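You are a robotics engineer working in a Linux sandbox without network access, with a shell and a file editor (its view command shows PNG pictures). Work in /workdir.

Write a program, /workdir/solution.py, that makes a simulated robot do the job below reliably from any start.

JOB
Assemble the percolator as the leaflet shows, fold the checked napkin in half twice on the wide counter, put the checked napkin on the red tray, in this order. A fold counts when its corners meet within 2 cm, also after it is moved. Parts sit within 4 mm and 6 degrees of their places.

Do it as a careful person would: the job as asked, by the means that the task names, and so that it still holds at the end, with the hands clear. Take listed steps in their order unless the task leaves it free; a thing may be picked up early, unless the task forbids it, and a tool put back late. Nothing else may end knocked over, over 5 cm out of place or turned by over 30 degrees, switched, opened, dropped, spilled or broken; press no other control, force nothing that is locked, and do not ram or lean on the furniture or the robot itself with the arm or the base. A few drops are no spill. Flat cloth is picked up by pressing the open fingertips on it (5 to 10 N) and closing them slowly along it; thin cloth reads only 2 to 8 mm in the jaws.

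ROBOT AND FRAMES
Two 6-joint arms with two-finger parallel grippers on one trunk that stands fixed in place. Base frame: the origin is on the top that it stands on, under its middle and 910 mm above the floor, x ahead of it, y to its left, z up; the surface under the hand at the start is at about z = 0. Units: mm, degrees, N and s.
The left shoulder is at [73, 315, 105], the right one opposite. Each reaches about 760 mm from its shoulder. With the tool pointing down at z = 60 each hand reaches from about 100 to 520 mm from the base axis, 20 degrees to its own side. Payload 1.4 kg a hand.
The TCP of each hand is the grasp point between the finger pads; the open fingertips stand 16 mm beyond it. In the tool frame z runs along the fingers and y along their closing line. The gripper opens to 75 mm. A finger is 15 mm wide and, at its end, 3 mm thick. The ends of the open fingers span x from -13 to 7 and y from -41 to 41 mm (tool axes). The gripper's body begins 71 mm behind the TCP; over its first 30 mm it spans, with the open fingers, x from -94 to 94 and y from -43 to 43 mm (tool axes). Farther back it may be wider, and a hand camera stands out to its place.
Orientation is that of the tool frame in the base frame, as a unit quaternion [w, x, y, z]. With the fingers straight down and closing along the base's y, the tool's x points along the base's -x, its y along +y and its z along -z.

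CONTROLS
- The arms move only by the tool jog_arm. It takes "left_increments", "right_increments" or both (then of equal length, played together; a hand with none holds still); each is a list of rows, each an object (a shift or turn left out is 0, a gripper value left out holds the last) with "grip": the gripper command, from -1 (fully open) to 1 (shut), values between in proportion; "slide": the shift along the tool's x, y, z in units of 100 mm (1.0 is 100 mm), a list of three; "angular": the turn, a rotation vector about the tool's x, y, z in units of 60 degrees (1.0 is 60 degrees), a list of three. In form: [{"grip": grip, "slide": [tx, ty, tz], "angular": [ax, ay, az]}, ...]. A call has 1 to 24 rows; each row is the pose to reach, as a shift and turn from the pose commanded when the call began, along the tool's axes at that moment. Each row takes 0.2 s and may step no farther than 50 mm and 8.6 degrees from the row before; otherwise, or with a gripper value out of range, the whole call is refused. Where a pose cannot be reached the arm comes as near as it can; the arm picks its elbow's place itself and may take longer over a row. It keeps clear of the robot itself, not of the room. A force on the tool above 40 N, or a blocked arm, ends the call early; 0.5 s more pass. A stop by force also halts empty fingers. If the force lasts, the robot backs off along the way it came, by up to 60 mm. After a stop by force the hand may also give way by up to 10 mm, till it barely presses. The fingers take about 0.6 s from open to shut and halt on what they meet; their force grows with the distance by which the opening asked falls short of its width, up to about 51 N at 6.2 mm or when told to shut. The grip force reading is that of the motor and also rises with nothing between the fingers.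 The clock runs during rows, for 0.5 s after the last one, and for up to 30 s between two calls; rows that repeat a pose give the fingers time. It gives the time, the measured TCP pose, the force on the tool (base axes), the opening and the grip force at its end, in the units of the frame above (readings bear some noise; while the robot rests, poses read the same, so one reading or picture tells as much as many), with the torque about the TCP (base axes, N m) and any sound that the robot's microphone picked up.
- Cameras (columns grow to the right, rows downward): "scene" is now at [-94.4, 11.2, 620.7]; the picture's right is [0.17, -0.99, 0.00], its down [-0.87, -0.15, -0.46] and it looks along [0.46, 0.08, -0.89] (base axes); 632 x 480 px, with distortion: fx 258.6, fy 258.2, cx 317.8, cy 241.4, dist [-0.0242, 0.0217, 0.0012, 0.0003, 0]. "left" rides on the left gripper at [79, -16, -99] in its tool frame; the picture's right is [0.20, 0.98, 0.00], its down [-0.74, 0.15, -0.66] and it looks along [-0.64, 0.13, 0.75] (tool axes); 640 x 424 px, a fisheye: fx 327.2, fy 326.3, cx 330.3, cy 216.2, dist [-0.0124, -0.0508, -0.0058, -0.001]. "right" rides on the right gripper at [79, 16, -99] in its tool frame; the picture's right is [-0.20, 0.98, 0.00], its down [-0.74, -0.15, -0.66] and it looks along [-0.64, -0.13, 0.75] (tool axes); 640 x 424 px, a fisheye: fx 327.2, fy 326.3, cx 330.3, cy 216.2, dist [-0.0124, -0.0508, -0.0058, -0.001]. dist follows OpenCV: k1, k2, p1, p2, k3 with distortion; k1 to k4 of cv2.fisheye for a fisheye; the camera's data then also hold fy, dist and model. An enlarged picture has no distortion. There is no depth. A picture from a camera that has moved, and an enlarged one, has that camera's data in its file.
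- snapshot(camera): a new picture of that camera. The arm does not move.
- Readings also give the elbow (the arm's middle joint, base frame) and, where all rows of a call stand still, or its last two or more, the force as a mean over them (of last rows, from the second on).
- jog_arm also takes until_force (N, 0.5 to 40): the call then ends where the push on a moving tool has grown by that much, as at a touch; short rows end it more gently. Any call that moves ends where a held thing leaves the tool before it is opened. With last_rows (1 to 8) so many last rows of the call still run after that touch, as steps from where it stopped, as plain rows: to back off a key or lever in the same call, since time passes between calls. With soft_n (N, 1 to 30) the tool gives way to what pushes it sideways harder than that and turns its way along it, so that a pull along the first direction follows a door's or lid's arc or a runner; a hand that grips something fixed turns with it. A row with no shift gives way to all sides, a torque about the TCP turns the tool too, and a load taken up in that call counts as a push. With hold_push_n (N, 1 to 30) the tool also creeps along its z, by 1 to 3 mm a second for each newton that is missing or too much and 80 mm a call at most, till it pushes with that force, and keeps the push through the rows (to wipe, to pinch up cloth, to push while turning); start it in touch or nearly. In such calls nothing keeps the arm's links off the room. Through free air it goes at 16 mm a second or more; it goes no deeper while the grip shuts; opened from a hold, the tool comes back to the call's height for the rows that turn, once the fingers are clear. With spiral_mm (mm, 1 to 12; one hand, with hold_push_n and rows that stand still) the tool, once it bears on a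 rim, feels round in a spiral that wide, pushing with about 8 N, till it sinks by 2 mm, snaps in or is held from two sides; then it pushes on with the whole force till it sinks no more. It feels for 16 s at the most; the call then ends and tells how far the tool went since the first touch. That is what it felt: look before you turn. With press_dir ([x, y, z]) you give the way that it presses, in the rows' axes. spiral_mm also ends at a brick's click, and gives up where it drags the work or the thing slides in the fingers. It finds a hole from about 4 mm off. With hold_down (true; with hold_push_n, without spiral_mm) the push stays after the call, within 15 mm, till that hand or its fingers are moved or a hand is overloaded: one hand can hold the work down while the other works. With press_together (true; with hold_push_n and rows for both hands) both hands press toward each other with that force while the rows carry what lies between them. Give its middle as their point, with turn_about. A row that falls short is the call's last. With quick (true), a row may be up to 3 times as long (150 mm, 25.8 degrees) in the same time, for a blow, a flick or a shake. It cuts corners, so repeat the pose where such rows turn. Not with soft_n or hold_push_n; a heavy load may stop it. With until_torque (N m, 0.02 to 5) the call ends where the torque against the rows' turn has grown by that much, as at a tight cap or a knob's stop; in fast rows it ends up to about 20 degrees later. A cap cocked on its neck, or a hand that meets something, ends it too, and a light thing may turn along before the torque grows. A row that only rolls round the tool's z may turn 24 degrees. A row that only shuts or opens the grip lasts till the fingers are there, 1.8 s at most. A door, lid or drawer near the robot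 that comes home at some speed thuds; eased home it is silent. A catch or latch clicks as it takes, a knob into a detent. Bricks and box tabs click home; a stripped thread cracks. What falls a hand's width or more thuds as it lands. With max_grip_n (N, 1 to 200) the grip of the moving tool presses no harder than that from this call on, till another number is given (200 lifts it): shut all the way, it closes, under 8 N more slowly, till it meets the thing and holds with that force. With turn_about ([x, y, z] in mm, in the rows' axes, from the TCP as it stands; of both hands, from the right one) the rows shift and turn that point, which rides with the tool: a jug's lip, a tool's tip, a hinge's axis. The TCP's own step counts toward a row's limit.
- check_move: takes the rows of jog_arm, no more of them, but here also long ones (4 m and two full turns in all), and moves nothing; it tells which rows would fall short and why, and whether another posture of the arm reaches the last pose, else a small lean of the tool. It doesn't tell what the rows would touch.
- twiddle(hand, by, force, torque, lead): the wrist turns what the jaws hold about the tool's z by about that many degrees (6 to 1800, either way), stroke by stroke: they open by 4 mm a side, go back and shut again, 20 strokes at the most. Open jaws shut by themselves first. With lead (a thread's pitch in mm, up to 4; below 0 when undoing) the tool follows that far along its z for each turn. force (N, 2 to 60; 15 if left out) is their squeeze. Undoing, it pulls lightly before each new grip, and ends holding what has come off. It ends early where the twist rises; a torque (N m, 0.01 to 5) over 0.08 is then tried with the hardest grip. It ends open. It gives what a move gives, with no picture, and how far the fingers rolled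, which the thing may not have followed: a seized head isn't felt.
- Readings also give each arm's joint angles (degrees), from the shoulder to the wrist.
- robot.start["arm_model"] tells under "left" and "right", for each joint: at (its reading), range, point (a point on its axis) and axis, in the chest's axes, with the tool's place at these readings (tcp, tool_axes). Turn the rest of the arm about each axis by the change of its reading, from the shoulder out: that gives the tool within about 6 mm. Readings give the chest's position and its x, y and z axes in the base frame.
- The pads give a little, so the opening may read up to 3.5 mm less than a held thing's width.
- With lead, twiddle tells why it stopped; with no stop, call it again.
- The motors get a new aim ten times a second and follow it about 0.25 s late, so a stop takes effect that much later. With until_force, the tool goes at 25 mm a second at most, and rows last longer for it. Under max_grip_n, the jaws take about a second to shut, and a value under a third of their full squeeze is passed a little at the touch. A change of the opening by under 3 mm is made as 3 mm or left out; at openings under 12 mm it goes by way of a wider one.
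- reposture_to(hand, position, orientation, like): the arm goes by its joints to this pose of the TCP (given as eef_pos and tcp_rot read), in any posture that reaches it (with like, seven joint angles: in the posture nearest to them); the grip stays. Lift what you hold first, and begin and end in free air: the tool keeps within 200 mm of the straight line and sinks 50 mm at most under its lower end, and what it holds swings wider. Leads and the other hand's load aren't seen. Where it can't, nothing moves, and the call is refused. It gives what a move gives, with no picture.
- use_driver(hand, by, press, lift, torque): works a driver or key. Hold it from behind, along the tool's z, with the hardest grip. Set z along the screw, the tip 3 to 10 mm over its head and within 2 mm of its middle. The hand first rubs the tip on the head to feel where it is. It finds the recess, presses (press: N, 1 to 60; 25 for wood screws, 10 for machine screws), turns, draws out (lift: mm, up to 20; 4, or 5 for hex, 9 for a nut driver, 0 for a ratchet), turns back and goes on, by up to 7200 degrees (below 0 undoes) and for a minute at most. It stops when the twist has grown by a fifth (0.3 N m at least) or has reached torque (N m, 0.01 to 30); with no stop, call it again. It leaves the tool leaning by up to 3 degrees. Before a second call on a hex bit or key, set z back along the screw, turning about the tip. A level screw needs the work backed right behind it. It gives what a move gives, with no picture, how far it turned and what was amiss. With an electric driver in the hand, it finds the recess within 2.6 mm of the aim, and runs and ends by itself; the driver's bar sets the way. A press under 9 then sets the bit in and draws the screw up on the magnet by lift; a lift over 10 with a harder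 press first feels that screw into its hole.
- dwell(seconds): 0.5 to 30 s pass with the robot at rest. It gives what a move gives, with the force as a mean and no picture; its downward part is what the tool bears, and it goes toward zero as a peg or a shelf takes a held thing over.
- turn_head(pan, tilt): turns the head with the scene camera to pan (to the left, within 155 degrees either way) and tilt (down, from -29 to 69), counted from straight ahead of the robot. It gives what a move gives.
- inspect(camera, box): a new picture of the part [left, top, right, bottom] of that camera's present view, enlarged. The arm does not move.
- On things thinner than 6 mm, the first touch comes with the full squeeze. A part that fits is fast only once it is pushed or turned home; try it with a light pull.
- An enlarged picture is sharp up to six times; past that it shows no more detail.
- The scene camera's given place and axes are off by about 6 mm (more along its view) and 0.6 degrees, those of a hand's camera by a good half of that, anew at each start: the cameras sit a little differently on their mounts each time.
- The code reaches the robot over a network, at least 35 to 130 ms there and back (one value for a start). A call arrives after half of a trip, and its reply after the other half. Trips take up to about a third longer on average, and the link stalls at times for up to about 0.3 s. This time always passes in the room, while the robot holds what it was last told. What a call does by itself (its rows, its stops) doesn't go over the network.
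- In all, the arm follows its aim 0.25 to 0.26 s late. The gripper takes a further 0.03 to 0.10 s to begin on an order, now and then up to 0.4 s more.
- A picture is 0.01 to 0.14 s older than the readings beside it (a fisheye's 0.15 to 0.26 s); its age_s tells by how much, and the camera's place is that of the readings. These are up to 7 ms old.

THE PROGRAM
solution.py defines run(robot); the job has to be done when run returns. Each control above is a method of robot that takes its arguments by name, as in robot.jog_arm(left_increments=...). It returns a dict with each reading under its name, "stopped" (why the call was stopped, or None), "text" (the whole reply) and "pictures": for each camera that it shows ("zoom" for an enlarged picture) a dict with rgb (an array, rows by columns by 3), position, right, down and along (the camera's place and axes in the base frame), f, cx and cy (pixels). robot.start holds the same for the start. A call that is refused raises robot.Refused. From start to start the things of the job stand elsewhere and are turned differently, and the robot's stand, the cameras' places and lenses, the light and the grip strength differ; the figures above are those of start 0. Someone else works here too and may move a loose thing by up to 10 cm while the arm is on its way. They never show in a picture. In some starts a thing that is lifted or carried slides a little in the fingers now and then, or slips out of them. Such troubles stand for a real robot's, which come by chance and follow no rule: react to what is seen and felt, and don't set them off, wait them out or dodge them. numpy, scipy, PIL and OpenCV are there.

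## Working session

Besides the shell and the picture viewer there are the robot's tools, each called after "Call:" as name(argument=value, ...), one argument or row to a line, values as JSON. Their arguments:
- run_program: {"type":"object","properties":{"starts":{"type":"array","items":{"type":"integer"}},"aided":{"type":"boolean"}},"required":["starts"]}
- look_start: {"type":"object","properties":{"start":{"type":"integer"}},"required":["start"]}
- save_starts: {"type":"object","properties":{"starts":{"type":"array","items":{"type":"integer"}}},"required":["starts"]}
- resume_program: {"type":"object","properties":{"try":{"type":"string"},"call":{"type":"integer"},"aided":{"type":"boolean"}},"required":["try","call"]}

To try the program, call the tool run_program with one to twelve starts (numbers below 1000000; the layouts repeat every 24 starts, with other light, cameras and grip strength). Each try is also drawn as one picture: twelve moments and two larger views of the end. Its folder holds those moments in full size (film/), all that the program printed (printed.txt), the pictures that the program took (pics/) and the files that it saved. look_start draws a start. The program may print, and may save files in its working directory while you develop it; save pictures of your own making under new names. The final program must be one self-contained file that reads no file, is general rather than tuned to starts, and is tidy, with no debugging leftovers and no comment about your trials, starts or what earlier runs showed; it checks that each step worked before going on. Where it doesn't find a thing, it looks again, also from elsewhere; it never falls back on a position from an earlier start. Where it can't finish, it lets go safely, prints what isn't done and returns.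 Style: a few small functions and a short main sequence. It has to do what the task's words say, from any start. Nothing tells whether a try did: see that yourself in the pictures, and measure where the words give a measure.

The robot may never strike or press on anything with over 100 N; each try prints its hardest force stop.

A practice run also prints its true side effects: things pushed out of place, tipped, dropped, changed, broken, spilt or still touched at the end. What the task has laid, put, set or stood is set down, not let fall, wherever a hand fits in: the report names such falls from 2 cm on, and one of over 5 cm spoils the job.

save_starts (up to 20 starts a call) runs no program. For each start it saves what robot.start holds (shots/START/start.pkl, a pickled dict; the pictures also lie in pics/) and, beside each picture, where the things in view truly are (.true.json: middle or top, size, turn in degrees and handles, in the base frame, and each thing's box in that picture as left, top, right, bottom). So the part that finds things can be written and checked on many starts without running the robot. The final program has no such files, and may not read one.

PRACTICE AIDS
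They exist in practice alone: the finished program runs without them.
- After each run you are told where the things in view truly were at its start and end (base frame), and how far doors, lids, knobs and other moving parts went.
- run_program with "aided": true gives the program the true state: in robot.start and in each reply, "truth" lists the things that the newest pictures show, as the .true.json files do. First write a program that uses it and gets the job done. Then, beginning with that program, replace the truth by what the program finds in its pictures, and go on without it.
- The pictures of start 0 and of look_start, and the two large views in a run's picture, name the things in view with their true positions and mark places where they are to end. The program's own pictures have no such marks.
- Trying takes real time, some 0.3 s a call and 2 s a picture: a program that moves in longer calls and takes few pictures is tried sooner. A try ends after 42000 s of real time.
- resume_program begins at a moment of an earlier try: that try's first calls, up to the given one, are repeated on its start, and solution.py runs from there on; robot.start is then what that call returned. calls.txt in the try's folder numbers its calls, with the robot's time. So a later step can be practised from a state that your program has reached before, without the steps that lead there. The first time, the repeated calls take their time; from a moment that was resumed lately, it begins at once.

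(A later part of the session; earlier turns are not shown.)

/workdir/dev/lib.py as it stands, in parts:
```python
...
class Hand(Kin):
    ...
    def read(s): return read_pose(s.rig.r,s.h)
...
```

```bash
cd /workdir && cat dev/src/a_geometry.py dev/src/b_robot.py
```

```text
"""Assemble the percolator, fold the checked napkin twice and lay it on the red tray."""
import os, pickle  # dbg
import re
from collections import namedtuple
from contextlib import suppress

import cv2
import numpy as np
from scipy.ndimage import grey_erosion, uniform_filter1d
from scipy.spatial.transform import Rotation

UP = np.array([0.0, 0.0, 1.0])
FLAT = np.array([1.0, 1.0, 0.0])


class Trouble(Exception):
    """A step went wrong in a way that may be worth another attempt."""


def attempt(step, *arguments, tries):
    """Do a step, beginning it anew after trouble."""
    for left in reversed(range(tries)):
        try:
            return step(*arguments)
        except Trouble as trouble:
            say('TROUBLE', step.__name__, trouble)  # dbg
            if not left:
                raise
            print(f'Trying again: {trouble}')


QUIET = [0]  # dbg
def say(*a):  # dbg
    with np.printoptions(precision=1, suppress=True, linewidth=200), open('asm.txt' if QUIET[0] else 'out.txt', 'a') as f:  # dbg
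        print(' '.join(' '.join(f'{x:.2f}' if isinstance(x, (float, np.floating)) else str(x) for x in a).split()), file=f)  # dbg
# ---------------------------------------------------------------- geometry

def rigid(R=np.eye(3), p=(0, 0, 0)):
    T = np.eye(4)
    T[:3, :3], T[:3, 3] = R, p
    return T


def inv(T):
    return rigid(T[:3, :3].T, -T[:3, :3].T @ T[:3, 3])


def apply(T, points):
    return np.asarray(points, float) @ T[:3, :3].T + T[:3, 3]


def rotvec(v):
    return Rotation.from_rotvec(v).as_matrix()


def turn_of(R):
    return Rotation.from_matrix(R).as_rotvec()


def about_z(degrees):
    return rotvec(UP * np.radians(degrees))


def norm(v):
    return np.linalg.norm(v, axis=-1)


def unit(v):
    return np.asarray(v, float) / np.linalg.norm(v)


def heading(v):
    return np.degrees(np.arctan2(v[1], v[0]))


def towards(degrees):
    return about_z(degrees)[:, 0]


def at_height(p, z):
    return np.array([p[0], p[1], z], float)


def shift(T, d):
    return rigid(T[:3, :3], T[:3, 3] + d)


def gap(A, B):
    """Shift and turn (base axes) that lead from pose A to pose B."""
    return np.r_[B[:3, 3] - A[:3, 3], turn_of(B[:3, :3] @ A[:3, :3].T)]


def nudge(T, d):
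    return rigid(rotvec(d[3:]) @ T[:3, :3], T[:3, 3] + d[:3])


def line(A, B, step):
    d = gap(A, B)
    n = int(norm(d[:3]) / step) + 1
    return [nudge(A, d * (i + 1) / n) for i in range(n)]


def crossing(rays):
    """The point nearest to the rays, each given by two points."""
    across = [np.eye(3) - np.outer(unit(b - a), unit(b - a)) for a, b in rays]
    return np.linalg.solve(sum(across), sum(P @ a for P, (a, _) in zip(across, rays)))


def circle(centre, radius, n=24):
    a = np.linspace(0, 2 * np.pi, n, endpoint=False)
    return np.asarray(centre, float) + radius * np.c_[np.cos(a), np.sin(a), 0 * a]


def lattice(*axes):
    return np.array(np.meshgrid(*axes, indexing='ij'), float).reshape(len(axes), -1).T


def plane(lo, hi, z, res):
    x, y = np.meshgrid(np.arange(lo[0], hi[0], res), np.arange(lo[1], hi[1], res), indexing='ij')
    return np.dstack([x, y, 0 * x + z])


TIP = np.array([-3.0, 0.0, 16.0])  # between the fingertips, in the tool frame


def tips_at(p, yaw, lean=0):
    """Tool pose with the fingertips at p, pointing down but leaning towards yaw."""
    R = Rotation.from_euler('ZY', [yaw, 180 - lean], degrees=True).as_matrix()
    return rigid(R, np.asarray(p, float) - R @ TIP)


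def tilted(T, way, degrees):
    """The tool pose T, turned about its fingertips so that it points more that way."""
    R = rotvec(np.cross(way, UP) * np.radians(degrees)) @ T[:3, :3]
    return rigid(R, apply(T, TIP) - R @ TIP)


# ---------------------------------------------------------------- pictures

def sample(image, uv):
    """The image's values at the pixels uv; NaN outside it."""
    uv = np.asarray(uv, np.float32)
    return cv2.remap(image, uv[..., 0], uv[..., 1], cv2.INTER_LINEAR,
                     borderMode=cv2.BORDER_CONSTANT, borderValue=(np.nan,) * 4)


def blur(image, sigma):
    return cv2.GaussianBlur(image.astype(np.float32), (0, 0), sigma)


class View:
    """A picture with its camera, and a mask of what is hidden by the hand or its load."""

    def __init__(self, picture):
        self.rgb = picture['rgb'].astype(np.float32)
        self.hidden = np.zeros(self.rgb.shape[:2], np.uint8)
        self.f = np.array([picture['f'], picture.get('fy', picture['f'])])
        self.centre = np.array([picture['cx'], picture['cy']])
        self.model, self.k = picture.get('model'), picture.get('dist')
        axes = np.array([picture['right'], picture['down'], picture['along']]).T
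        self.pose = rigid(Rotation.from_matrix(axes).as_matrix(), picture['position'])

    @property
    def eye(self):
        return self.pose[:3, 3]

    def pixels(self, points):
        c, k = (np.asarray(points, float) - self.eye) @ self.pose[:3, :3], self.k
        if self.model == 'fisheye':
            r = np.hypot(c[..., 0], c[..., 1]) + 1e-9
            t = np.arctan2(r, c[..., 2])
            xy = c[..., :2] * (t * np.polyval([*k[::-1], 1], np.minimum(t, 1.3) ** 2) / r)[..., None]
        else:
            xy = c[..., :2] / np.maximum(c[..., 2:], 1e-3)
            if self.model == 'radial':
                r2 = np.sum(xy * xy, -1, keepdims=True)
                p = np.array([k[3], k[2]])
                xy = xy * (np.polyval([k[4], k[1], k[0], 1], r2) + 2 * (xy @ p)[..., None]) + p * r2
        return xy * self.f + self.centre

    def box(self, points):
        """The part of the picture that holds these points."""
        uv, size = self.pixels(points), np.array(self.rgb.shape[1::-1])
        lo = np.clip(uv.min(0), 0, size - 60)
        return [int(u) for u in (*lo, *np.clip(uv.max(0), lo + 60, size))]

    def hide(self, points):
        hull = cv2.convexHull(np.clip(self.pixels(points), -3000, 3000).astype(np.int32))
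        cv2.fillConvexPoly(self.hidden, hull, 1)

    def top_down(self, grid):
        """The colours at the points of a level grid; NaN where they aren't seen."""
        image = sample(np.where(self.hidden[..., None] > 0, np.float32('nan'), self.rgb), self.pixels(grid))
        d = grid - self.eye
        image[(-d[..., 2] < 0.25 * norm(d)) | (d @ self.pose[:3, 2] < 0.45 * norm(d))] = np.nan
        return image


# ---------------------------------------------------------------- the robot

JOINTS = [0, 1, 3, 4, 5, 6]  # the joints that move
DRIFT = np.diag(np.r_[np.full(6, np.radians(0.15)), 2, 2, 2] ** 2)
FINGER = np.array([(x, y, z) for z, xs, ys in ((17.5, (7, -9), (-1, 3.5)), (-45, (8, -60), (-1.5, 20)))
                   for x in xs for y in ys])
FINGER_OUTLINES = [  # (y, z) of the open fingers' edges as the left camera sees them against the tool's plane x = 0
    np.array([(-53.9, -23.2), (-46.9, -4.7), (-44.4, 10.3), (-42.4, 23.3), (-40.9, 24.1),
              (-39.4, 23.3), (-36.7, 10.3), (-34.9, -4.7), (-33.7, -23.2)]),
    np.array([(27, -23.2), (30.7, -4.7), (35, 11.5), (41, 22.8), (43.2, 24.8),
              (44.7, 23.5), (46.7, 11.5), (49.7, -4.7), (57, -21.2)])]
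WRIST = np.array([-44, 0, -178])
HAND_BALLS = np.array([(-15, 22, -25, 24), (-15, -22, -25, 24), (-20, 34, -72, 26), (-20, -34, -72, 26),
                       (-68, 32, -74, 26), (-68, -32, -74, 26), (-50, 0, -110, 42), (30, 0, -120, 15), (80, 0, -114, 32)], float)


def read_pose(reply, side):
    w, x, y, z = reply[side + '_tcp_rot']
    return rigid(Rotation.from_quat([x, y, z, w]).as_matrix(), reply[side + '_eef_pos'])


class Arm:
    """One arm. Its true pose is the read one with joint offsets and a shift that are learnt from pictures."""

    def __init__(self, rig, side):
        start = rig.robot.start
        model, chest = start['arm_model'][side], np.array(start['chest position'])
        self.rig, self.side, self.sign = rig, side, 1 if side == 'left' else -1
        self.zero, self.limits = np.radians(model['at'])[JOINTS], np.radians(model['range'])[JOINTS]
        self.points = np.array(model['point'])[JOINTS] + chest
        self.axes = np.array([unit(model['axis'][j]) for j in JOINTS])
        self.tool = rigid(Rotation.from_matrix(np.array(model['tool_axes']).T).as_matrix(), model['tcp'] + chest)
        self.base = self.points[0] * FLAT
        self.log = []  # dbg
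        self.lens = View(start['pictures'][side])
        self.camera = inv(read_pose(start, side)) @ self.lens.pose
        self.offsets, self.bias, self.mount = np.zeros(6), np.zeros(3), np.zeros(3)
        self.cov = np.diag(np.r_[np.radians([1.5, 2, 2, 4, 3, 4]), 8, 8, 3] ** 2)

    def chain(self, q):
        """The tool's pose, its Jacobian and the joints' places at the angles q."""
        T, axes, points = np.eye(4), [], []
        for axis, point, angle in zip(self.axes, self.points, q - self.zero):
            axes.append(T[:3, :3] @ axis)
            points.append(apply(T, point))
            R = rotvec(axis * angle)
            T = T @ rigid(R, point - R @ point)
        T = T @ self.tool
        return T, np.c_[np.cross(axes, T[:3, 3] - points), axes].T, np.array(points)

    def invert(self, T, q):
        weight = np.array([1, 1, 1, 200, 200, 200])
        for _ in range(40):
            now, J, _ = self.chain(q)
            e, J = gap(now, T) * weight, J * weight[:, None]
            if np.abs(e).max() < 0.05:
                break
            dq = np.linalg.solve(J.T @ J + 25 * np.eye(6), J.T @ e)
            q = q + dq * min(1, 0.4 / np.abs(dq).max())
        return q, np.abs(e).max() < 0.5

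    def solve(self, T):
        """The joint readings for the true pose T, and the degrees they have to spare."""
        q, found = self.invert(shift(T, -self.bias), np.radians([self.bearing(T[:3, 3]), 25, 80, 70, 90, 0]))
        q = q - self.offsets
        return q, np.degrees(min(*(q - self.limits[:, 0]), *(self.limits[:, 1] - q))) if found else -99

    def update(self, reply):
        self.read, self.width = read_pose(reply, self.side), reply[self.side + '_width']
        self.moment = np.array(reply[self.side + '_moment'])
        self.q = self.invert(self.read, np.radians(reply[self.side + '_joint angles'])[JOINTS])[0]

    @property
    def pose(self):
        return shift(self.chain(self.q + self.offsets)[0], self.bias)

    @property
    def tip(self):
        return apply(self.pose, TIP)

    def bearing(self, p):
        return heading(p - self.base)

    def raised(self, T, z):
        """The pose T with its tips at the height z, leaning outward by as much more as the joints need."""
        p = at_height(apply(T, TIP), z)
        for angle in np.arange(0, 90, 2):
            pose = tilted(shift(T, p - apply(T, TIP)), towards(self.bearing(p)), angle)
            if self.solve(pose)[1] > 3:
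                return pose
        raise Trouble(f'the {self.side} hand cannot reach {np.round(p)}')

    def swing(self, goal):
        """A path to the goal that curves round the arm's base."""
        ends = [(self.bearing(T[:3, 3]), norm((T[:3, 3] - self.base)[:2]), T[2, 3]) for T in (self.pose, goal)]
        first, last = (about_z(-end[0]) @ T[:3, :3] for end, T in zip(ends, (self.pose, goal)))
        turn = turn_of(last @ first.T)
        return [rigid(about_z(a) @ rotvec(turn * i / 4) @ first, self.base + r * towards(a) + UP * z)
                for i, (a, r, z) in enumerate(np.linspace(*ends, 5))][1:]

    def clearance(self, T, posts=()):
        """The room (mm) of the hand at T to its arm, its limits and the posts (place, radius, top); and the hand as balls."""
        q, spare = self.solve(T)
        _, J, (_, shoulder, elbow, *wrist, _) = self.chain(q)
        balls = np.vstack([apply(T, HAND_BALLS[:, :3]), *wrist, apply(T, WRIST) + 60 * J[3:, 4]])
        radii = np.r_[HAND_BALLS[:, 3], 45, 42, 38]
        link = elbow - shoulder
        along = np.clip((balls - shoulder) @ link / (link @ link), 0, 1)
        room = [norm(balls - shoulder - along[:, None] * link) - 36, np.r_[999, 999, balls[2:, 2]]]
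        for place, radius, top in (*posts, (self.base, 58, 150)):
            room.append(np.hypot(np.maximum(norm((balls - place)[:, :2]) - radius, 0), np.maximum(balls[:, 2] - top, 0)))
        stretch = norm(link) + norm(wrist[0] - elbow) - norm(wrist[0] - shoulder)
        return min(np.min(room - radii), 3 * spare, 3 * stretch - 20) if spare > 2 else spare - 100, np.c_[balls, radii]

    def sensitivity(self, p):
        """How the place and turn of the hand at the point p depend on the offsets and the shift."""
        T, J, _ = self.chain(self.q + self.offsets)
        J[:3] += np.cross(J[3:].T, p - T[:3, 3]).T
        return np.c_[J, np.eye(6, 3)]

    def learn(self, p, error, sigma):
        """Kalman update with the seen error of the hand's place and turn at the point p."""
        H, cov = self.sensitivity(p), self.cov + DRIFT
        gain = cov @ H.T @ np.linalg.inv(H @ cov @ H.T + np.diag(sigma) ** 2)
        step = gain @ error
        self.offsets, self.bias, self.cov = self.offsets + step[:6], self.bias + step[6:], cov - gain @ H @ cov

    def learn_height(self, p, z, sigma):
        self.learn(p, [0, 0, z - p[2], 0, 0, 0], [99, 99, sigma, 1, 1, 1])

    def look(self, points=None):
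        """A picture of the hand's camera, enlarged on the points if there are any."""
        robot = self.rig.robot
        self.lens.pose = self.pose @ shift(self.camera, self.mount)
        if points is None:
            view = View(robot.snapshot(camera=self.side)['pictures'][self.side])
        else:
            view = View(robot.inspect(camera=self.side, box=self.lens.box(points))['pictures']['zoom'])
        view.pose = self.pose @ shift(inv(self.read) @ view.pose, self.mount)
        for sign in (-1, 1):
            view.hide(apply(self.pose, (FINGER + [0, self.width / 2, 0]) * [1, sign, 1]))
        return view

    def find_mount(self):
        """Work out where the camera sits from where it shows the fully open fingers."""
        view, mirror = self.look(), np.array([1, self.sign, 1])
        grid = np.roll(plane((-75, -45), (75, 40), 0, 0.25), 1, -1) * mirror
        image = np.sqrt(np.nan_to_num(sample(view.rgb, view.pixels(apply(self.pose, grid)))))
        gy, gz = np.gradient(cv2.GaussianBlur(image, (0, 0), 1.5), axis=(0, 1))
        eye, rows, values = apply(inv(self.pose), view.eye), [], []
        for outline in FINGER_OUTLINES:
            score = 0
            for a, b in zip(outline, outline[1:]):
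                t = unit(b - a)
                edge = np.sqrt(norm(gy * t[1] - gz * t[0])) - 0.5 * np.sqrt(norm(gy * t[0] + gz * t[1]))
                for i, j in np.round((np.linspace(a, b, 10)[1:-1] + [75, 45]) * 4).astype(int):
                    score = score + edge[i - 48:i + 49, j - 48:j + 49]
            seen = np.array(np.unravel_index(cv2.GaussianBlur(score, (0, 0), 1).argmax(), score.shape)) / 4 - 12
            ray = unit(np.r_[0, outline[4] + seen] * mirror - eye)
            rows.append(np.eye(3) - np.outer(ray, ray))
            values.append(rows[-1] @ (np.r_[0, outline[4]] * mirror - eye))
        A, b = np.vstack(rows), np.concatenate(values)
        move = np.linalg.solve(A.T @ A + 0.0025 * np.eye(3), A.T @ b)
        say('mount', self.side, move, np.abs(A @ move - b).max())  # dbg
        if np.abs(A @ move - b).max() > 0.8:
            return False
        self.mount = self.mount + move
        return True


class Rig:
    """Both arms and the scene camera."""

    def __init__(self, robot):
        self.robot, self.clicked, self.on_cloth = robot, False, False
        self.arms = self.left, self.right = Arm(self, 'left'), Arm(self, 'right')
        self.lens = View(robot.start['pictures']['scene'])
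        for arm in self.arms:
            arm.update(robot.start)

    def jog(self, rows, **options):
        """Play the rows, and tell whether all of them ran. Cloth that springs off the pads merely ends the call."""
        try:
            reply = self.robot.jog_arm(**{arm.side + '_increments': r for arm, r in rows.items()}, **options)
        except self.robot.Refused as refusal:
            say('REFUSED', str(refusal)[:200])  # dbg
            raise Trouble(str(refusal))
        for arm in self.arms:
            arm.update(reply)
        self.clicked |= bool(re.search('^heard.*(snap|click)', reply['text'], re.MULTILINE))
        notes = [l[:230] for l in reply['text'].split('\n') if 'reach' in l or 'leant' in l or l.startswith('heard')]  # dbg
        if reply['stopped'] or notes: say('NOTE', str(reply['stopped'])[:130], notes)  # dbg
        if reply['stopped'] and not (self.on_cloth and 'left the tool' in reply['stopped']):
            raise Trouble(reply['stopped'])
        return not reply['stopped']

    def go(self, paths, step=40, turn=8, width=None, **options):
        """Lead the arms together through their true poses, by at most `step` mm and `turn` degrees a row."""
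        arms = list(paths)
        origin = now = [arm.read for arm in arms]
        rows, stages = [], list(zip(*(path if isinstance(path, list) else [path] for path in paths.values())))
        for goals in stages:
            gaps = np.array([gap(T, arm.chain(arm.solve(goal)[0])[0]) for arm, T, goal in zip(arms, now, goals)])
            n = int(max(*norm(gaps[:, :3]) / step, *np.degrees(norm(gaps[:, 3:])) / turn)) + 1
            rows += [[nudge(T, d * (i + 1) / n) for T, d in zip(now, gaps)] for i in range(n)]
            now = rows[-1]
        while rows:
            batch = {arm: [jog_row(inv(origin[k]) @ row[k], width) for row in rows[:24]] for k, arm in enumerate(arms)}
            if self.jog(batch, **options):
                origin, rows = rows[:24][-1], rows[24:]
            else:
                passed = np.argmin([norm(gap(arms[0].pose, goals[0])) for goals in stages])
                return self.go(dict(zip(arms, map(list, zip(*stages[passed:])))), step, turn, width, **options)

    def settle(self, goals, tolerance=1.5, **options):
        """Go to the goals, and make up for what the soft joints fall short by."""
        self.go(goals, **options)
        for _ in range(2):
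            short = {arm: T for arm, T in goals.items()
                     if norm(gap(arm.pose, T) * [1, 1, 1, 100, 100, 100]) > tolerance}
            if short:
                self.go(short)

    def jaws(self, arm, *widths):
        self.jog({arm: [jog_row(np.eye(4), width) for width in widths]})

    def push(self, arm, force, rows, **options):
        """Press straight down with that force for so many rows."""
        self.jog({arm: [jog_row(np.eye(4), None)] * rows}, hold_push_n=force, press_dir=downward(arm), **options)

    def level(self, arms, force):
        """Rock the open, pressing hands till the fingertips of each bear about alike."""
        for arm in list(arms) * 8:
            axis = unit(np.cross(arm.pose[:3, 1], UP))
            excess = arm.moment @ axis / max(force * arm.width / 2000, 0.2)
            if abs(excess) > 0.4:
                arm.log.append(round(100 * arm.moment @ axis))  # dbg
                goal = tilted(arm.pose, np.cross(UP, axis), np.clip(excess * abs(excess), -0.6, 0.6))
                self.jog({arm: [jog_row(inv(arm.pose) @ goal, None)] * 2},
                         hold_push_n=force, press_dir=downward(arm), hold_down=True)

    def touch(self, arm, z, force=3, rows=5, **options):
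        """Lower the fingertips on to a surface at the height z, and learn the hand's height from it."""
        self.push(arm, force, rows, **options)
        corners = apply(arm.pose, lattice((-8, 6), (-arm.width / 2, arm.width / 2), [16]))
        say('  touch', arm.side, corners[:, 2].min() - z)  # dbg
        arm.learn_height(corners[corners[:, 2].argmin()], z, 0.3)

    def rise(self, arm, z):
        """Take the hand straight up to the height z, leaning it as far as that needs."""
        if arm.tip[2] < z:
            self.go({arm: [arm.raised(arm.pose, h) for h in np.linspace(arm.tip[2], z, 4)[1:]]}, step=25)

    def withdraw(self):
        """Lower any cloth that is held, let go, and take the hands up."""
        holding = [arm for arm in self.arms if self.on_cloth and 0.5 < arm.width < 12 and arm.tip[2] > 20]
        with suppress(Trouble):
            self.go({arm: arm.raised(arm.pose, 18) for arm in holding}, step=10)
        for arm in self.arms:
            with suppress(Trouble):
                if arm.width < 30:
                    self.jaws(arm, *[arm.width + 15] * 2)
            attempt(self.rise, arm, 200, tries=3)

    def park(self):
        """Hold the hands high, out of the scene camera's way."""
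        goals = {arm: tips_at(arm.base + [280, 0, 375], 0, 70) for arm in self.arms}
        self.go({arm: arm.swing(T) for arm, T in goals.items() if norm(gap(arm.pose, T)[:3]) > 30}, step=45)

    def scene(self, xs, ys, zs=(0,)):
        """An enlarged picture of the scene camera that holds this region."""
        return View(self.robot.inspect(camera='scene', box=self.lens.box(lattice(xs, ys, zs)))['pictures']['zoom'])


def downward(*arms):
    """The way down in the tools' axes."""
    return unit(-sum(arm.pose[2, :3] for arm in arms)).tolist()


def jog_row(T, width):
    row = {'slide': (T[:3, 3] / 100).tolist(), 'angular': (np.degrees(turn_of(T[:3, :3])) / 60).tolist()}
    if width is not None:
        row['grip'] = float(1 - 2 * width / 75)
    return row
```

```bash
cd /workdir && cat > reg2.py <<'EOF'
import sys,re,ast,glob,numpy as np
rows=[]
for d in sorted(sum((glob.glob(f'runs/{r}_start*') for r in sys.argv[1].split(',')),[])):
    try: L=open(d+'/out.txt').read().split('\n')
    except: continue
    i=[k for k,l in enumerate(L) if l.startswith('down')]
    if not i: continue
    i=i[-1]; C=np.array(ast.literal_eval(L[i].split()[1])); lay=L[i-1].split()[1:]
    P=[l for l in L[i:] if l.startswith('p ')][:2]
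    if len(P)<2: continue
    p=[[ast.literal_eval(x) for x in l.split()[1:4]] for l in P]
    num=lambda s:[float(x) for x in re.findall(r'[-+]?\d+',s)]
    f,m,e=num(lay[0]),num(lay[-2]),num(lay[-1])
    span=num([l for l in L if l.startswith('span')][-1].split()[-1].split('+')[0])[0]
    sr=[l for l in L if l.startswith('scrape r')]; tool=ast.literal_eval(sr[-1].split()[-1])
    if len(e)<6: continue
    rows.append(dict(n=d[5:].replace('_start',':'),tries=len(lay)//2,h=e[0],dN=e[1]-m[1],a=e[2],b=e[3],e0=e[4],e1=e[5],sk=f[3],a0=f[2],span=span,pre=(C[:2]-C[3]),mid=p[0],post=p[1],tool=tool,nr=len(sr),N1=(C[2]-C[3])[:2]))
if __name__=='__main__':
    for r in sorted(rows,key=lambda r:r['post'][0][0]+r['post'][1][0]):
        s=lambda v:str(np.array(v).astype(int).tolist()).replace(' ','')
        print(r['n'],r['nr'],r['tries'],'h%d dN%d a%d b%d e%d,%d a0 %d sp%d'%tuple(r[k] for k in 'h dN a b e0 e1 a0 span'.split()),s(r['pre'][1]),'>',s(r['post'][0]),s(r['post'][1]),s(r['tool'][1]))
EOF
python3 reg2.py 171,173,174
```

```text
173:250 1 1 h2 dN-2 a15 b9 e6,6 a0 235 sp142 [-90,80,18] > [7,2,0] [-94,77,18] [-33,-7,19]
171:229 1 1 h2 dN-18 a32 b17 e10,-1 a0 247 sp112 [-32,9,12] > [-17,14,22] [-14,24,22] [4,-2,14]
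171:235 1 1 h0 dN-10 a22 b18 e4,0 a0 226 sp126 [-27,5,14] > [-14,-1,2] [-16,-2,12] [-1,-3,12]
174:162 1 1 h3 dN-2 a15 b5 e-14,-19 a0 240 sp119 [-27,8,19] > [-14,-2,4] [-12,-6,8] [-6,-2,12]
174:166 1 1 h-2 dN-9 a27 b6 e6,13 a0 271 sp178 [-27,4,21] > [-15,3,14] [-11,8,23] [-14,-3,13]
174:157 1 1 h-4 dN-14 a25 b-7 e14,12 a0 225 sp121 [-24,-11,16] > [-10,-13,2] [-11,-14,9] [-3,-3,14]
174:159 1 1 h-2 dN-21 a34 b12 e-2,10 a0 239 sp147 [-31,0,31] > [-18,-3,4] [-3,0,1] [-10,-2,-4]
173:240 1 1 h12 dN-2 a26 b14 e0,-11 a0 230 sp128 [-14,12,-5] > [-6,7,7] [-13,16,4] [-4,-4,15]
171:230 1 1 h-5 dN-14 a28 b17 e-1,16 a0 234 sp125 [-26,3,21] > [-13,7,2] [-4,9,2] [-4,-3,-3]
171:233 1 1 h2 dN-16 a24 b15 e12,18 a0 239 sp140 [-23,8,17] > [-7,2,10] [-8,1,10] [2,-3,13]
173:229 1 1 h3 dN-3 a19 b11 e-3,-18 a0 234 sp123 [-19,6,3] > [-3,6,2] [-7,1,12] [-2,-3,14]
173:244 4 1 h-3 dN-13 a33 b16 e-6,-18 a0 223 sp113 [-27,6,16] > [7,-11,0] [-17,7,3] [0,3,14]
174:158 1 1 h4 dN-15 a28 b4 e4,12 a0 234 sp122 [-20,5,20] > [-5,-2,2] [-5,-3,9] [-6,-3,10]
171:239 1 1 h-1 dN-2 a22 b18 e2,-6 a0 227 sp124 [-18,11,18] > [-4,10,10] [-4,7,10] [-1,-3,10]
174:163 1 1 h7 dN-5 a17 b5 e-4,-15 a0 227 sp119 [-19,5,19] > [-3,-17,6] [-5,-4,11] [-6,-3,14]
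174:156 1 1 h6 dN-11 a28 b5 e2,-2 a0 238 sp119 [-17,10,19] > [-5,-3,7] [-1,-3,10] [-9,-4,12]
171:234 1 1 h6 dN0 a15 b17 e-6,-15 a0 239 sp110 [-15,8,18] > [-3,-1,3] [-2,-2,10] [3,-3,12]
171:238 1 1 h9 dN-8 a25 b9 e2,-20 a0 242 sp112 [-18,13,15] > [-3,3,9] [-1,5,10] [-1,-3,15]
174:164 2 2 h3 dN0 a23 b7 e-7,-17 a0 227 sp117 [-20,8,28] > [-4,2,18] [0,3,11] [-5,-3,-1]
173:246 1 1 h2 dN-2 a17 b12 e-2,-7 a0 234 sp138 [-14,23,17] > [-2,21,7] [-1,20,10] [-9,-3,10]
171:232 1 1 h-2 dN-7 a20 b14 e-1,-12 a0 234 sp101 [-18,10,19] > [-1,-1,4] [-1,-1,9] [-1,-3,13]
173:222 1 1 h-3 dN-14 a22 b18 e2,2 a0 227 sp144 [-16,4,30] > [-6,6,3] [4,-1,1] [0,-3,-2]
173:241 1 1 h3 dN-1 a16 b10 e-12,-12 a0 234 sp122 [-14,18,20] > [-7,21,28] [5,22,21] [-10,-3,11]
171:228 1 1 h2 dN-8 a26 b14 e4,0 a0 244 sp140 [-16,12,31] > [-6,3,4] [5,2,1] [-8,-1,-2]
171:231 1 1 h1 dN0 a16 b20 e-5,-3 a0 229 sp115 [-15,8,9] > [0,10,18] [-1,5,8] [2,-3,11]
174:165 1 1 h2 dN-4 a20 b9 e0,-4 a0 230 sp130 [-15,16,20] > [-2,5,3] [1,7,10] [-11,-3,14]
171:237 2 2 h-5 dN-5 a24 b17 e-9,-24 a0 216 sp91 [-18,-6,27] > [3,-19,5] [-3,-22,8] [4,-4,-4]
173:242 1 1 h-1 dN-7 a18 b16 e-1,-2 a0 234 sp122 [-17,15,19] > [1,11,9] [-1,6,13] [-10,-5,14]
173:223 1 1 h2 dN3 a14 b9 e-7,-10 a0 253 sp133 [-4,23,16] > [-9,35,2] [10,23,8] [-11,-2,12]
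174:160 1 1 h2 dN-13 a21 b10 e3,-5 a0 233 sp129 [-14,-4,31] > [-3,-5,1] [6,-8,0] [-3,-3,-5]
171:236 1 1 h-1 dN-8 a19 b-5 e3,-22 a0 235 sp124 [-8,16,25] > [-1,13,3] [7,8,1] [-2,-3,-5]
173:249 1 1 h7 dN4 a17 b11 e-4,-17 a0 237 sp136 [-11,7,29] > [-1,6,2] [7,3,0] [-1,-3,-6]
173:221 1 1 h7 dN4 a17 b10 e-8,-8 a0 226 sp144 [-11,16,20] > [1,7,2] [6,6,10] [-5,-3,13]
173:237 1 1 h1 dN-1 a16 b17 e-9,-6 a0 227 sp108 [-14,10,19] > [5,8,5] [4,6,12] [-3,-4,12]
174:161 1 1 h3 dN-3 a19 b10 e-1,-1 a0 232 sp144 [-11,11,19] > [6,3,10] [7,4,9] [-9,-3,13]
174:167 1 1 h5 dN-2 a14 b5 e-11,-15 a0 232 sp108 [-9,-5,32] > [2,-14,0] [12,-17,-1] [3,-1,-5]
```

```bash
cd /workdir && cat tags.py; python3 tags.py "c R d:1 z" 330 runs/174_start{157,159,162,163,167,161} >/dev/null; cat dev/src/g_delivery.py dev/src/z_main.py
```

```text
import cv2,numpy as np,sys,glob
# tags.py "a b c:0 c:1" size dirs
tags=sys.argv[1].split(); S=int(sys.argv[2]); rows=[]
def g(im): return (255*(im/max(np.percentile(im,99),1)).clip(0,1)**.75).astype(np.uint8)
for d in sys.argv[3:]:
    ims=[]
    for t in tags:
        t,_,i=t.partition(':')
        try: im=cv2.imread(sorted(glob.glob(f'{d}/s*_{t}.jpg'))[int(i or -1)])
        except: im=np.zeros((480,632,3),np.uint8)
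        im=im if im.shape[0]==260 else im[60:400,130:498] if t=='look' else im[60:440,110:522] if im.shape[0]==480 else im[:,90:550]
        ims.append(cv2.resize(g(im),(S,S*12//13),interpolation=cv2.INTER_AREA))
    r=np.hstack(ims); cv2.putText(r,d[5:],(2,14),0,.5,(0,255,255),1)
    n=-(-len(tags)*S//1950); k=-(-len(tags)//n); r=np.hstack([r,np.zeros((r.shape[0],(k*n-len(tags))*S,3),np.uint8)]); rows+=np.split(r,n,1)
cv2.imwrite('pics/m.png',np.vstack(rows))
# ---------------------------------------------------------------- the way to the tray

HALF = 90  # half the side of the twice folded napkin
TOW = 108  # from its middle to where it is towed
POSES = np.stack(np.meshgrid(np.arange(100, 500, 10), np.arange(-300, 300, 10), np.arange(-30, 140, 6), indexing='ij'), -1)
STEPS = lattice(*[(-1, 0, 1)] * 3).astype(int)


def tightness(room):
    return 1 + (np.maximum(25 - room, 0) / 8) ** 2


def towed(poses, goal, share):
    """Where the napkin gets to from these poses (x, y, heading) on that share of a straight tow by its closed corner."""
    diagonal = np.exp(1j * np.radians(poses[..., 2] + 45))
    grip = poses[..., 0] + 1j * poses[..., 1] + TOW * diagonal
    way = np.exp(1j * np.angle(complex(*goal[:2]) - grip))
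    length = share * (np.abs(complex(*goal[:2]) - grip) + TOW)
    skew = np.angle(diagonal / way)
    turn = 2 * np.arctan(np.tan(skew / 2) * np.exp(-length / 145)) - skew
    middle = grip + way * length - TOW * diagonal * np.exp(1j * turn)
    return np.stack([middle.real, middle.imag, poses[..., 2] + np.degrees(turn)], -1)


def tow_cost(poses, tray, posts, base):
    """How bad it is to tow the napkin from these poses on to the tray."""
    path = np.array([towed(poses, tray[:3, 3], share) for share in np.linspace(0, 1, 10)])
    change, cramped = path[-1] - poses, 0
    for angle in np.radians([poses[..., 2] + 30, poses[..., 2] + 60]):
        finger = poses * FLAT + 115 * np.stack([np.cos(angle), np.sin(angle), 0 * angle], -1)
        cramped += np.maximum(185 - norm(finger - base), 0) + np.maximum(22 - off_tray(tray, finger), 0)
    effort = np.mean(tightness(oblong_room(path, (HALF, HALF), posts) + 10), 0)
    return effort * norm(change * FLAT) / 5 + (change[..., 2] / 8) ** 2 + (change[..., 2] / 18) ** 4 + 5 * cramped


def plan_lane(pose, tray, posts, base):
    """The poses (x, y, heading) through which the napkin slides to where it is best towed on to the tray."""
    square = lattice(*[np.linspace(-TRAY_HALF, TRAY_HALF, 9)] * 2, [0])
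    rim = [(p, -10, 0) for p in apply(tray, square[np.abs(square).max(1) == TRAY_HALF])]
    costs, stop = tightness(oblong_room(POSES, (HALF, HALF), posts + rim)), tow_cost(POSES, tray, posts, base)
    to_go, lengths = stop, 0.5 * norm(STEPS)
    for _ in range(90):
        to_go = np.minimum(stop, costs + grey_erosion(to_go, structure=-lengths.reshape(3, 3, 3), mode='nearest'))
    index, path = np.unravel_index(norm(POSES - pose).argmin(), stop.shape), [pose]
    while to_go[index] < stop[index] - 4 * (len(path) == 1):
        options = np.clip(index + STEPS, 0, np.array(stop.shape) - 1)
        index = tuple(options[np.argmin(to_go[tuple(options.T)] + lengths)])
        path.append(POSES[index])
    return uniform_filter1d(np.array(path + path[-1:] * 2, float), 5, axis=0, mode='nearest') if path[1:] else []


class Delivery:
    """Takes the folded napkin to the tray. It stays lying all the way, as its layers would slip if it hung."""

    def __init__(self, napkin):
        self.rig, self.napkin = napkin.rig, napkin
        self.heading, self.tray = 0, None  # the way that the second crease faces

    def follow(self, path):
        """Find the napkin after a move through these poses, and which of its sides is the second crease."""
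        poses = np.array([self.pose, *path])[::-1]
        self.napkin.look(poses[0] * FLAT)
        distances = norm(poses * FLAT - self.napkin.middle)
        expected = poses[np.argmax(distances < distances.min() + 30), 2]
        self.heading = expected + (heading(self.napkin.forward) - expected + 45) % 90 - 45

    @property
    def pose(self):
        return at_height(self.napkin.middle, self.heading)

    @property
    def tip(self):
        """The place of the closed corner, which stands about 10 mm high."""
        shown, eye = outermost(self.napkin.rim, towards(self.heading + 45)), self.rig.lens.eye
        return shown + (eye - shown) * FLAT * 10 / eye[2]

    def motions(self, poses):
        """The motions that take the napkin from where it lies to these poses (x, y, heading)."""
        return [motion(self.napkin.middle, change * FLAT, change[2]) for change in poses - self.pose]

    def stage(self):
        """Slide the napkin round the pot, till it lies before the tray."""
        rig, napkin = self.rig, self.napkin
        posts = napkin.barriers
        for _ in range(10):
            pose = self.pose
            path = plan_lane(pose, self.tray, posts, rig.left.base)
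            if len(path) < 5:
                return
            arm = rig.right if pose[1] < -120 else rig.left
            reach = np.maximum(norm((path - pose) * FLAT) / 170, (path[:, 1] + 170) / 100 * (arm is rig.right))
            path = path[np.maximum.accumulate(reach) < 1]
            say('lane', pose.round(), path[-1].round(), oblong_room(path, (HALF, HALF), posts).min())  # dbg
            napkin.slide(arm, napkin.middle, self.motions(path))
            self.follow(path)
        raise Trouble('the napkin does not get to the tray')

    def tow(self):
        """Squeeze the tip of the closed corner, where all layers hang together, and draw the napkin over the tray's rim."""
        rig, napkin, arm, way = self.rig, self.napkin, self.rig.left, towards(self.heading + 45)
        tip = at_height(self.tip, TRAY_FLOOR * (off_tray(self.tray, self.tip) < 0))
        path = [towed(self.pose, self.tray[:3, 3], share) for share in np.linspace(0.1, 1, 10)]
        motions = self.motions(path)
        keep(rig)  # dbg
        napkin.approach(arm, tip - way * 13, heading(way) + np.array([0, 180]), [shift(M, UP * 30) for M in motions[::3]], 54, 3)
        close(arm, 'g')  # dbg
        with suppress(Trouble):
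            rows = [jog_row(np.eye(4), width) for width in range(52, 12, -4)]
            rig.jog({arm: rows}, hold_push_n=1, press_dir=downward(arm))
        rig.jaws(arm, 0, 0, 0)
        say('squeezed', arm.width); close(arm, 'g')  # dbg
        if arm.width < 1:
            raise Trouble('the fingers catch no cloth')
        held = arm.pose
        rig.go({arm: shift(held, UP * 40)}, step=10)
        rig.go({arm: [arm.raised(M @ held, 32) for M in motions]}, step=8)
        rig.go({arm: arm.raised(motions[-1] @ held, TRAY_FLOOR + 8)}, step=8)
        close(arm, 'g')  # dbg
        rig.jaws(arm, 20, 40, 54)
        rig.rise(arm, 200)
        self.follow(path)

    def tidy(self):
        """Slide the napkin clear of the tray's rim."""
        napkin = self.napkin
        for _ in range(3):
            say('tidy', off_tray(self.tray, napkin.rim).max())  # dbg
            if off_tray(self.tray, napkin.rim).max() < -9:
                return
            goal = at_height(self.tray[:3, 3], self.heading + (heading(self.tray[:3, 0]) - self.heading + 45) % 90 - 45)
            path = np.linspace(self.pose, goal, 6)[1:]
            napkin.slide(self.rig.left, at_height(napkin.middle, TRAY_FLOOR), self.motions(path))
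            self.follow(path)

    def run(self):
        napkin = self.napkin
        napkin.survey(napkin.middle)
        self.follow([])
        pic(napkin, 'z'); keep(self.rig)  # dbg
        self.tray = find_tray(self.rig.scene((110, 620), (90, 640), (0, 20)))
        if off_tray(self.tray, self.tip) > -35 and off_tray(self.tray, napkin.middle) > 0:
            self.stage()
        if off_tray(self.tray, napkin.middle) > -60:
            self.tow()
        self.tidy()
        pic(napkin, 'y')  # dbg
        if napkin.folds < 2 or off_tray(self.tray, napkin.rim).max() > 0:
            raise Trouble('the napkin does not lie folded on the tray')


# ---------------------------------------------------------------- the job

def run(robot):
    rig = Rig(robot)
    rig = resume(robot) if robot.start['t'] > 1 else Rig(Log(robot))  # dbg
    assembly, napkin = Assembly(rig), Napkin(rig)
    folding, delivery = Folding(napkin), Delivery(napkin)
    steps = [('assemble the percolator', assembly.run),
             ('fold the napkin', lambda: attempt(folding.fold, 1, tries=4)),
             ('fold it again', lambda: attempt(folding.fold, 2, tries=4)),
             ('put it on the tray', lambda: attempt(delivery.run, tries=5))]
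    steps = steps[robot.start['t'] > 1:]  # dbg
    try:
        while steps:
            steps[0][1]()
            steps.pop(0)
    except Trouble as trouble:
        QUIET[0] = 0; say('FAILED', trouble, *LOG)  # dbg
        print(f'Stopping, as {trouble}. Not done: {", ".join(name for name, _ in steps)}.')
        for way_out in (assembly.put_back, rig.withdraw, rig.park):
            with suppress(Trouble):
                way_out()
```

View /workdir/pics/m.png

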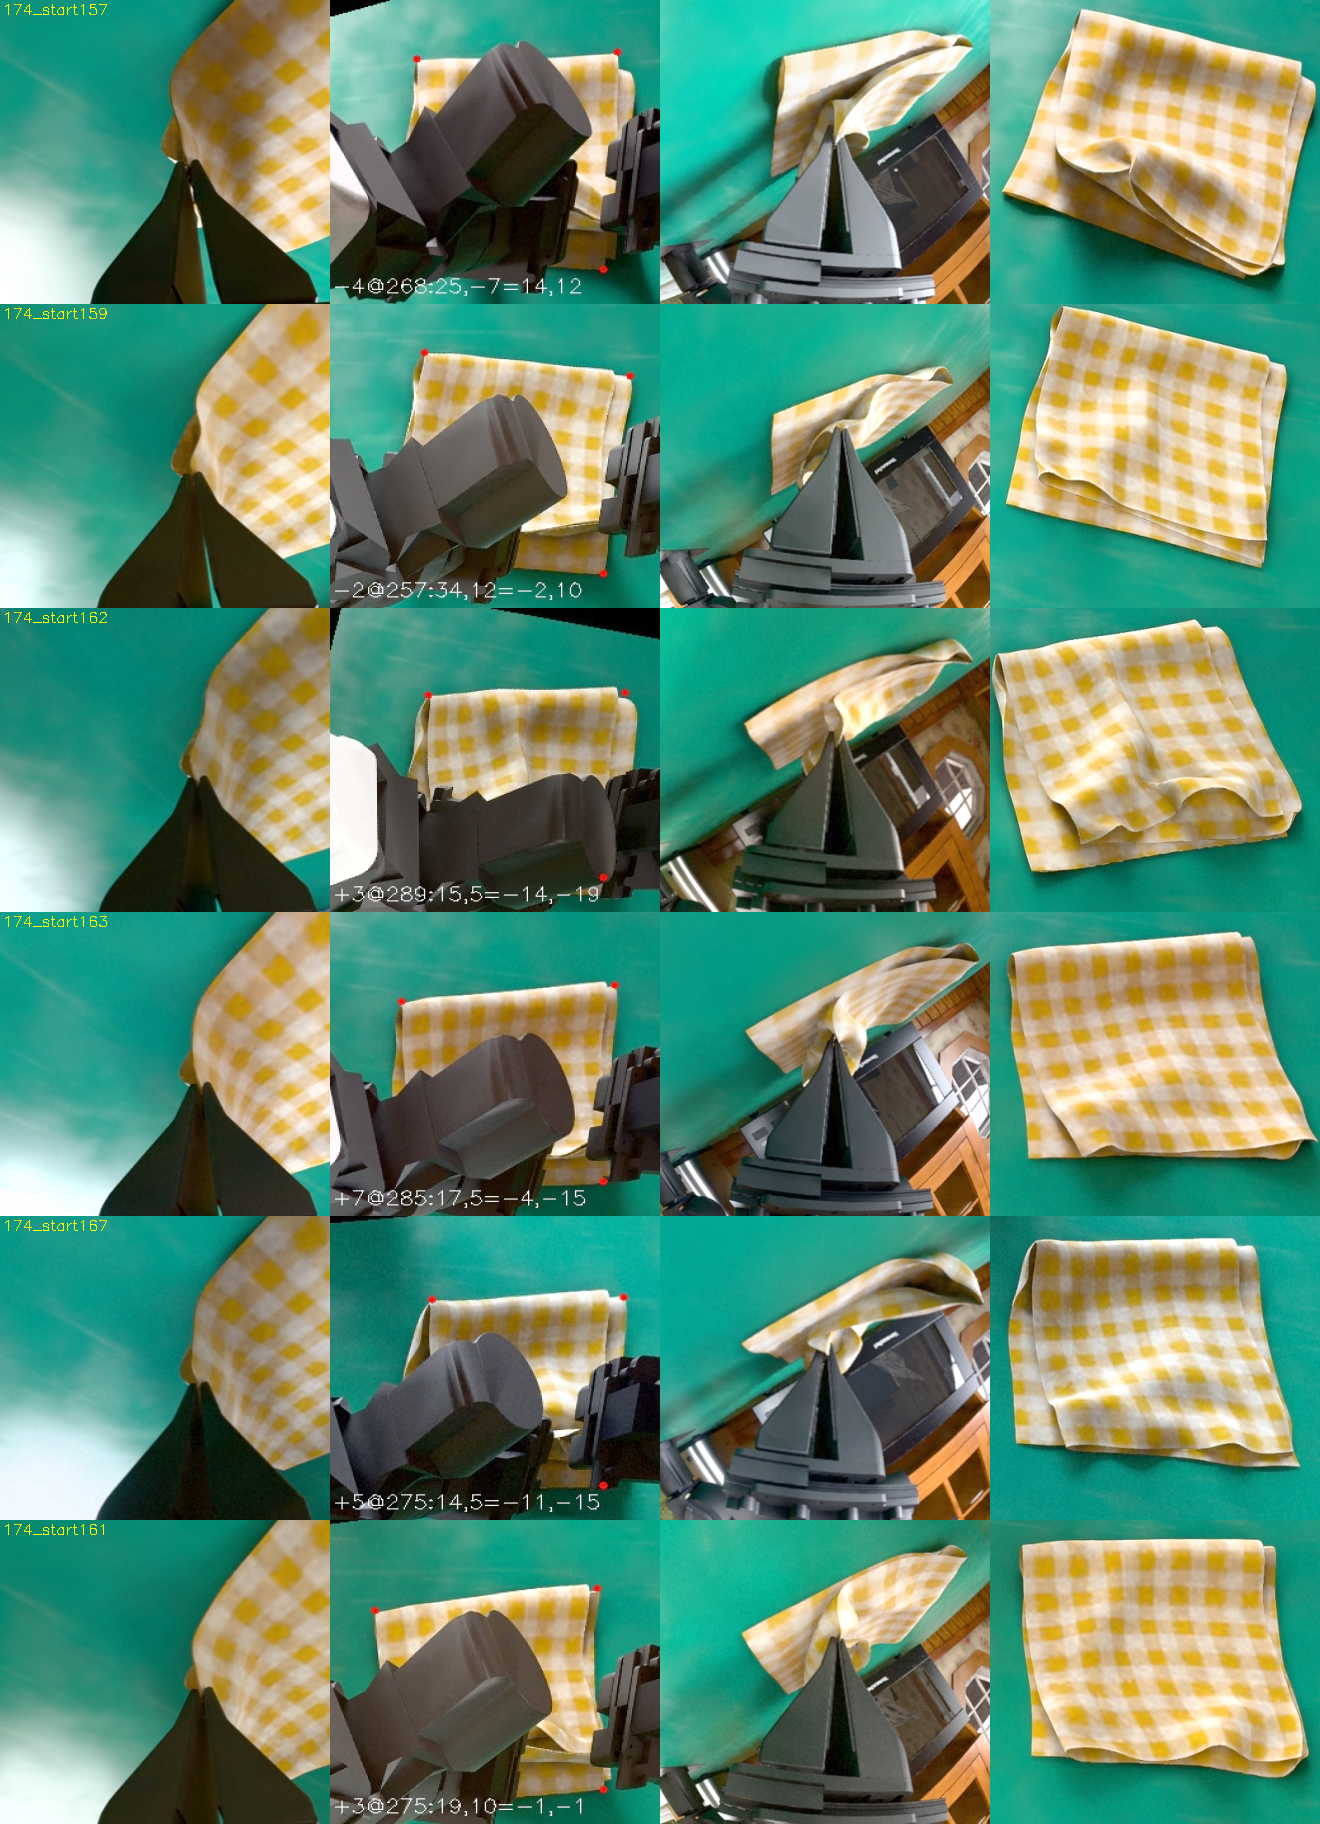

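```bash
cd /workdir && cat > reg3.py <<'EOF'
import sys; sys.argv=['x','170,171,173,174']
from reg2 import *
import itertools
R=[r for r in rows if abs(r['post'][1][0])<40 and abs(r['post'][0][0])<40 and r['nr']==1 and r['span']<160]
ins=lambda r:4 if r['n'][:3]=='174' else 12
F={'inset':ins,'span':lambda r:r['span'],'toolx':lambda r:(r['tool'][0][0]+r['tool'][1][0])/2,'toolz':lambda r:r['tool'][1][2],'toolz0':lambda r:r['tool'][0][2],'b-ins':lambda r:r['b']-ins(r),'h':lambda r:r['h'],'slant':lambda r:r['e1']-r['e0'],'e0':lambda r:r['e0'],'sk':lambda r:r['sk'],'dN':lambda r:r['dN'],'a0':lambda r:r['a0'],'N1y':lambda r:r['N1'][1],'N1x':lambda r:r['N1'][0]}
X={k:np.array([f(r) for r in R],float) for k,f in F.items()}
print(len(R))
for name,y in (('post y',[(r['post'][0][1]+r['post'][1][1])/2-r['N1'][1]/2 for r in R]),('pre y',[r['pre'][:,1].mean() for r in R]),('rel y',[(r['post'][0][1]+r['post'][1][1])/2-r['pre'][:,1].mean() for r in R]),('post x',[(r['post'][0][0]+r['post'][1][0])/2-r['N1'][0]/2 for r in R]),('z',[max(r['post'][0][2],r['post'][1][2]) for r in R])):
    y=np.array(y); print(name,'mean %.1f sd %.1f'%(y.mean(),y.std()))
    for n in (1,2,3,4):
        best=[]
        for ks in itertools.combinations(X,n):
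            A=np.c_[np.ones(len(y)),np.array([X[k] for k in ks]).T]; c=np.linalg.lstsq(A,y,rcond=None)[0]; H=np.diag(A@np.linalg.pinv(A))
            best.append((np.sqrt(np.mean(((y-A@c)/(1-H))**2)),ks,c))
        s,ks,c=min(best,key=lambda b:b[0]); print('   loo %.1f'%s,*['%s %.2f'%kc for kc in zip(ks,c[1:])])
EOF
python3 reg3.py; grep -h "^look\|^squeezed" runs/171_start23[2-6]/out.txt | grep -A1 -B1 squeezed | cut -c1-130
```

```text
40
post y mean 5.9 sd 10.0
   loo 9.0 inset 1.47
   loo 8.1 inset 2.07 toolx -1.20
   loo 8.1 inset 2.30 toolx -1.32 dN -0.36
   loo 8.1 inset 2.22 toolx -1.20 toolz 0.21 dN -0.37
pre y mean 9.3 sd 7.0
   loo 6.5 toolz0 1.07
   loo 4.7 inset 1.45 toolx -1.32
   loo 4.5 inset 1.39 toolx -1.20 N1y 0.39
   loo 4.3 inset 1.27 toolx -1.09 a0 0.28 N1y 0.61
rel y mean -5.2 sd 7.1
   loo 6.9 inset 0.68
   loo 6.4 inset 0.84 slant 0.35
   loo 6.3 inset 0.96 slant 0.26 dN -0.35
   loo 6.3 inset 0.95 sk -0.18 dN -0.72 N1y 0.63
post x mean 0.3 sd 8.2
   loo 7.8 dN 0.57
   loo 7.5 e0 -0.77 N1y -1.18
   loo 7.5 toolz -0.32 sk 0.20 dN 0.82
   loo 7.4 span -0.26 toolx -0.74 toolz -0.52 dN 0.60
z mean 10.1 sd 6.7
   loo 5.4 toolz 0.58
   loo 5.2 toolz 0.65 h -0.55
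   loo 5.1 span -0.12 toolz 0.58 h -0.52
   loo 4.9 toolz 0.59 h -0.52 N1y 0.64 N1x -0.74
look [167. 17.] 15 [162. 169.] gaps 9 6 4 7 12 10 [[-2,-1],[6,0],[-1,2],[-3,-1]] z 22 # 586
squeezed 2.40
look [334. 281.] 2 [176. 162.] gaps 10 14 10 6 13 12 [[6,-3],[-1,-3],[-6,1],[1,5]] z 43 # 607
--
look [150. 147.] -26 [166. 170.] gaps 13 11 2 12 12 11 [[0,3],[5,-5],[-6,1],[1,1]] z 25 # 555
squeezed 2.10
look [352. 368.] 4 [179. 172.] gaps 14 12 1 10 13 12 [[1,3],[3,-6],[-6,0],[2,2]] z 42 # 574
--
look [236. -1.] 33 [162. 171.] gaps 9 11 7 9 13 10 [[0,-4],[6,0],[-2,4],[-4,0]] z 23 # 453
squeezed 6.50
look [325. 316.] 41 [173. 162.] gaps 11 13 8 10 13 10 [[0,-6],[6,-1],[-2,5],[-3,1]] z 39 # 472
--
look [156. 105.] -1 [162. 170.] gaps 7 13 11 10 14 19 [[5,2],[0,-3],[-8,3],[4,-2]] z 24 # 515
squeezed 2.70
look [356. 353.] -2 [173. 170.] gaps 14 16 10 9 18 20 [[7,3],[-4,-6],[-9,2],[6,1]] z 43 # 534
--
look [157. 158.] -18 [166. 170.] gaps 12 8 5 5 16 11 [[0,5],[5,-6],[1,-3],[-6,5]] z 25 # 517
squeezed 2.30
look [398. 384.] 6 [174. 173.] gaps 7 5 8 4 12 8 [[2,1],[2,-5],[0,-1],[-4,5]] z 35 # 536
```

```bash
cd /workdir && grep -H "scrape l\|^span" runs/174_start16[1246]/out.txt | cut -c15-; grep -H "TROUBLE\|FAILED" runs/174_*/out.txt; python3 tags.py "A B C z" 240 runs/174_start{156,157,159,161,163,165,166,167} >/dev/null; python3 -c "
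import cv2,numpy as np
m=cv2.imread('pics/m.png'); a,b=np.split(m,2,0); cv2.imwrite('pics/m.png',np.hstack([a,b]))"
```

```text
161/out.txt:scrape l [7,6,(-26,4,4),(-53,27,-7)] 0.00 17
161/out.txt:scrape l [6,7,(-34,4,6),(-43,17,-13)] 1.80 40
161/out.txt:span 113+-0.5 141 142+0.5 144+1.1
162/out.txt:scrape l [5,5,(-34,5,5),(-56,23,-2)] 0.00 13
162/out.txt:scrape l [5,7,(-29,3,7),(-48,23,-4)] 0.00 2
162/out.txt:scrape l [4,6,(-27,12,4),(-55,33,-7)] 0.00 27
162/out.txt:scrape l [5,5,(-26,11,3),(-53,23,-4)] 2.40 37
162/out.txt:span 103 113 116 119+0.9
164/out.txt:scrape l [6,3,(-29,9,1),(-61,31,-6)] 1.70 28
164/out.txt:span 74 113+0.3 115+0.4 117+2.1
166/out.txt:scrape l [2,6,(-29,4,5),(-50,24,-7)] 0.00 12
166/out.txt:scrape l [4,5,(-30,3,4),(-52,26,-5)] 1.50 21
166/out.txt:span 112+0.9 169 174 178
```

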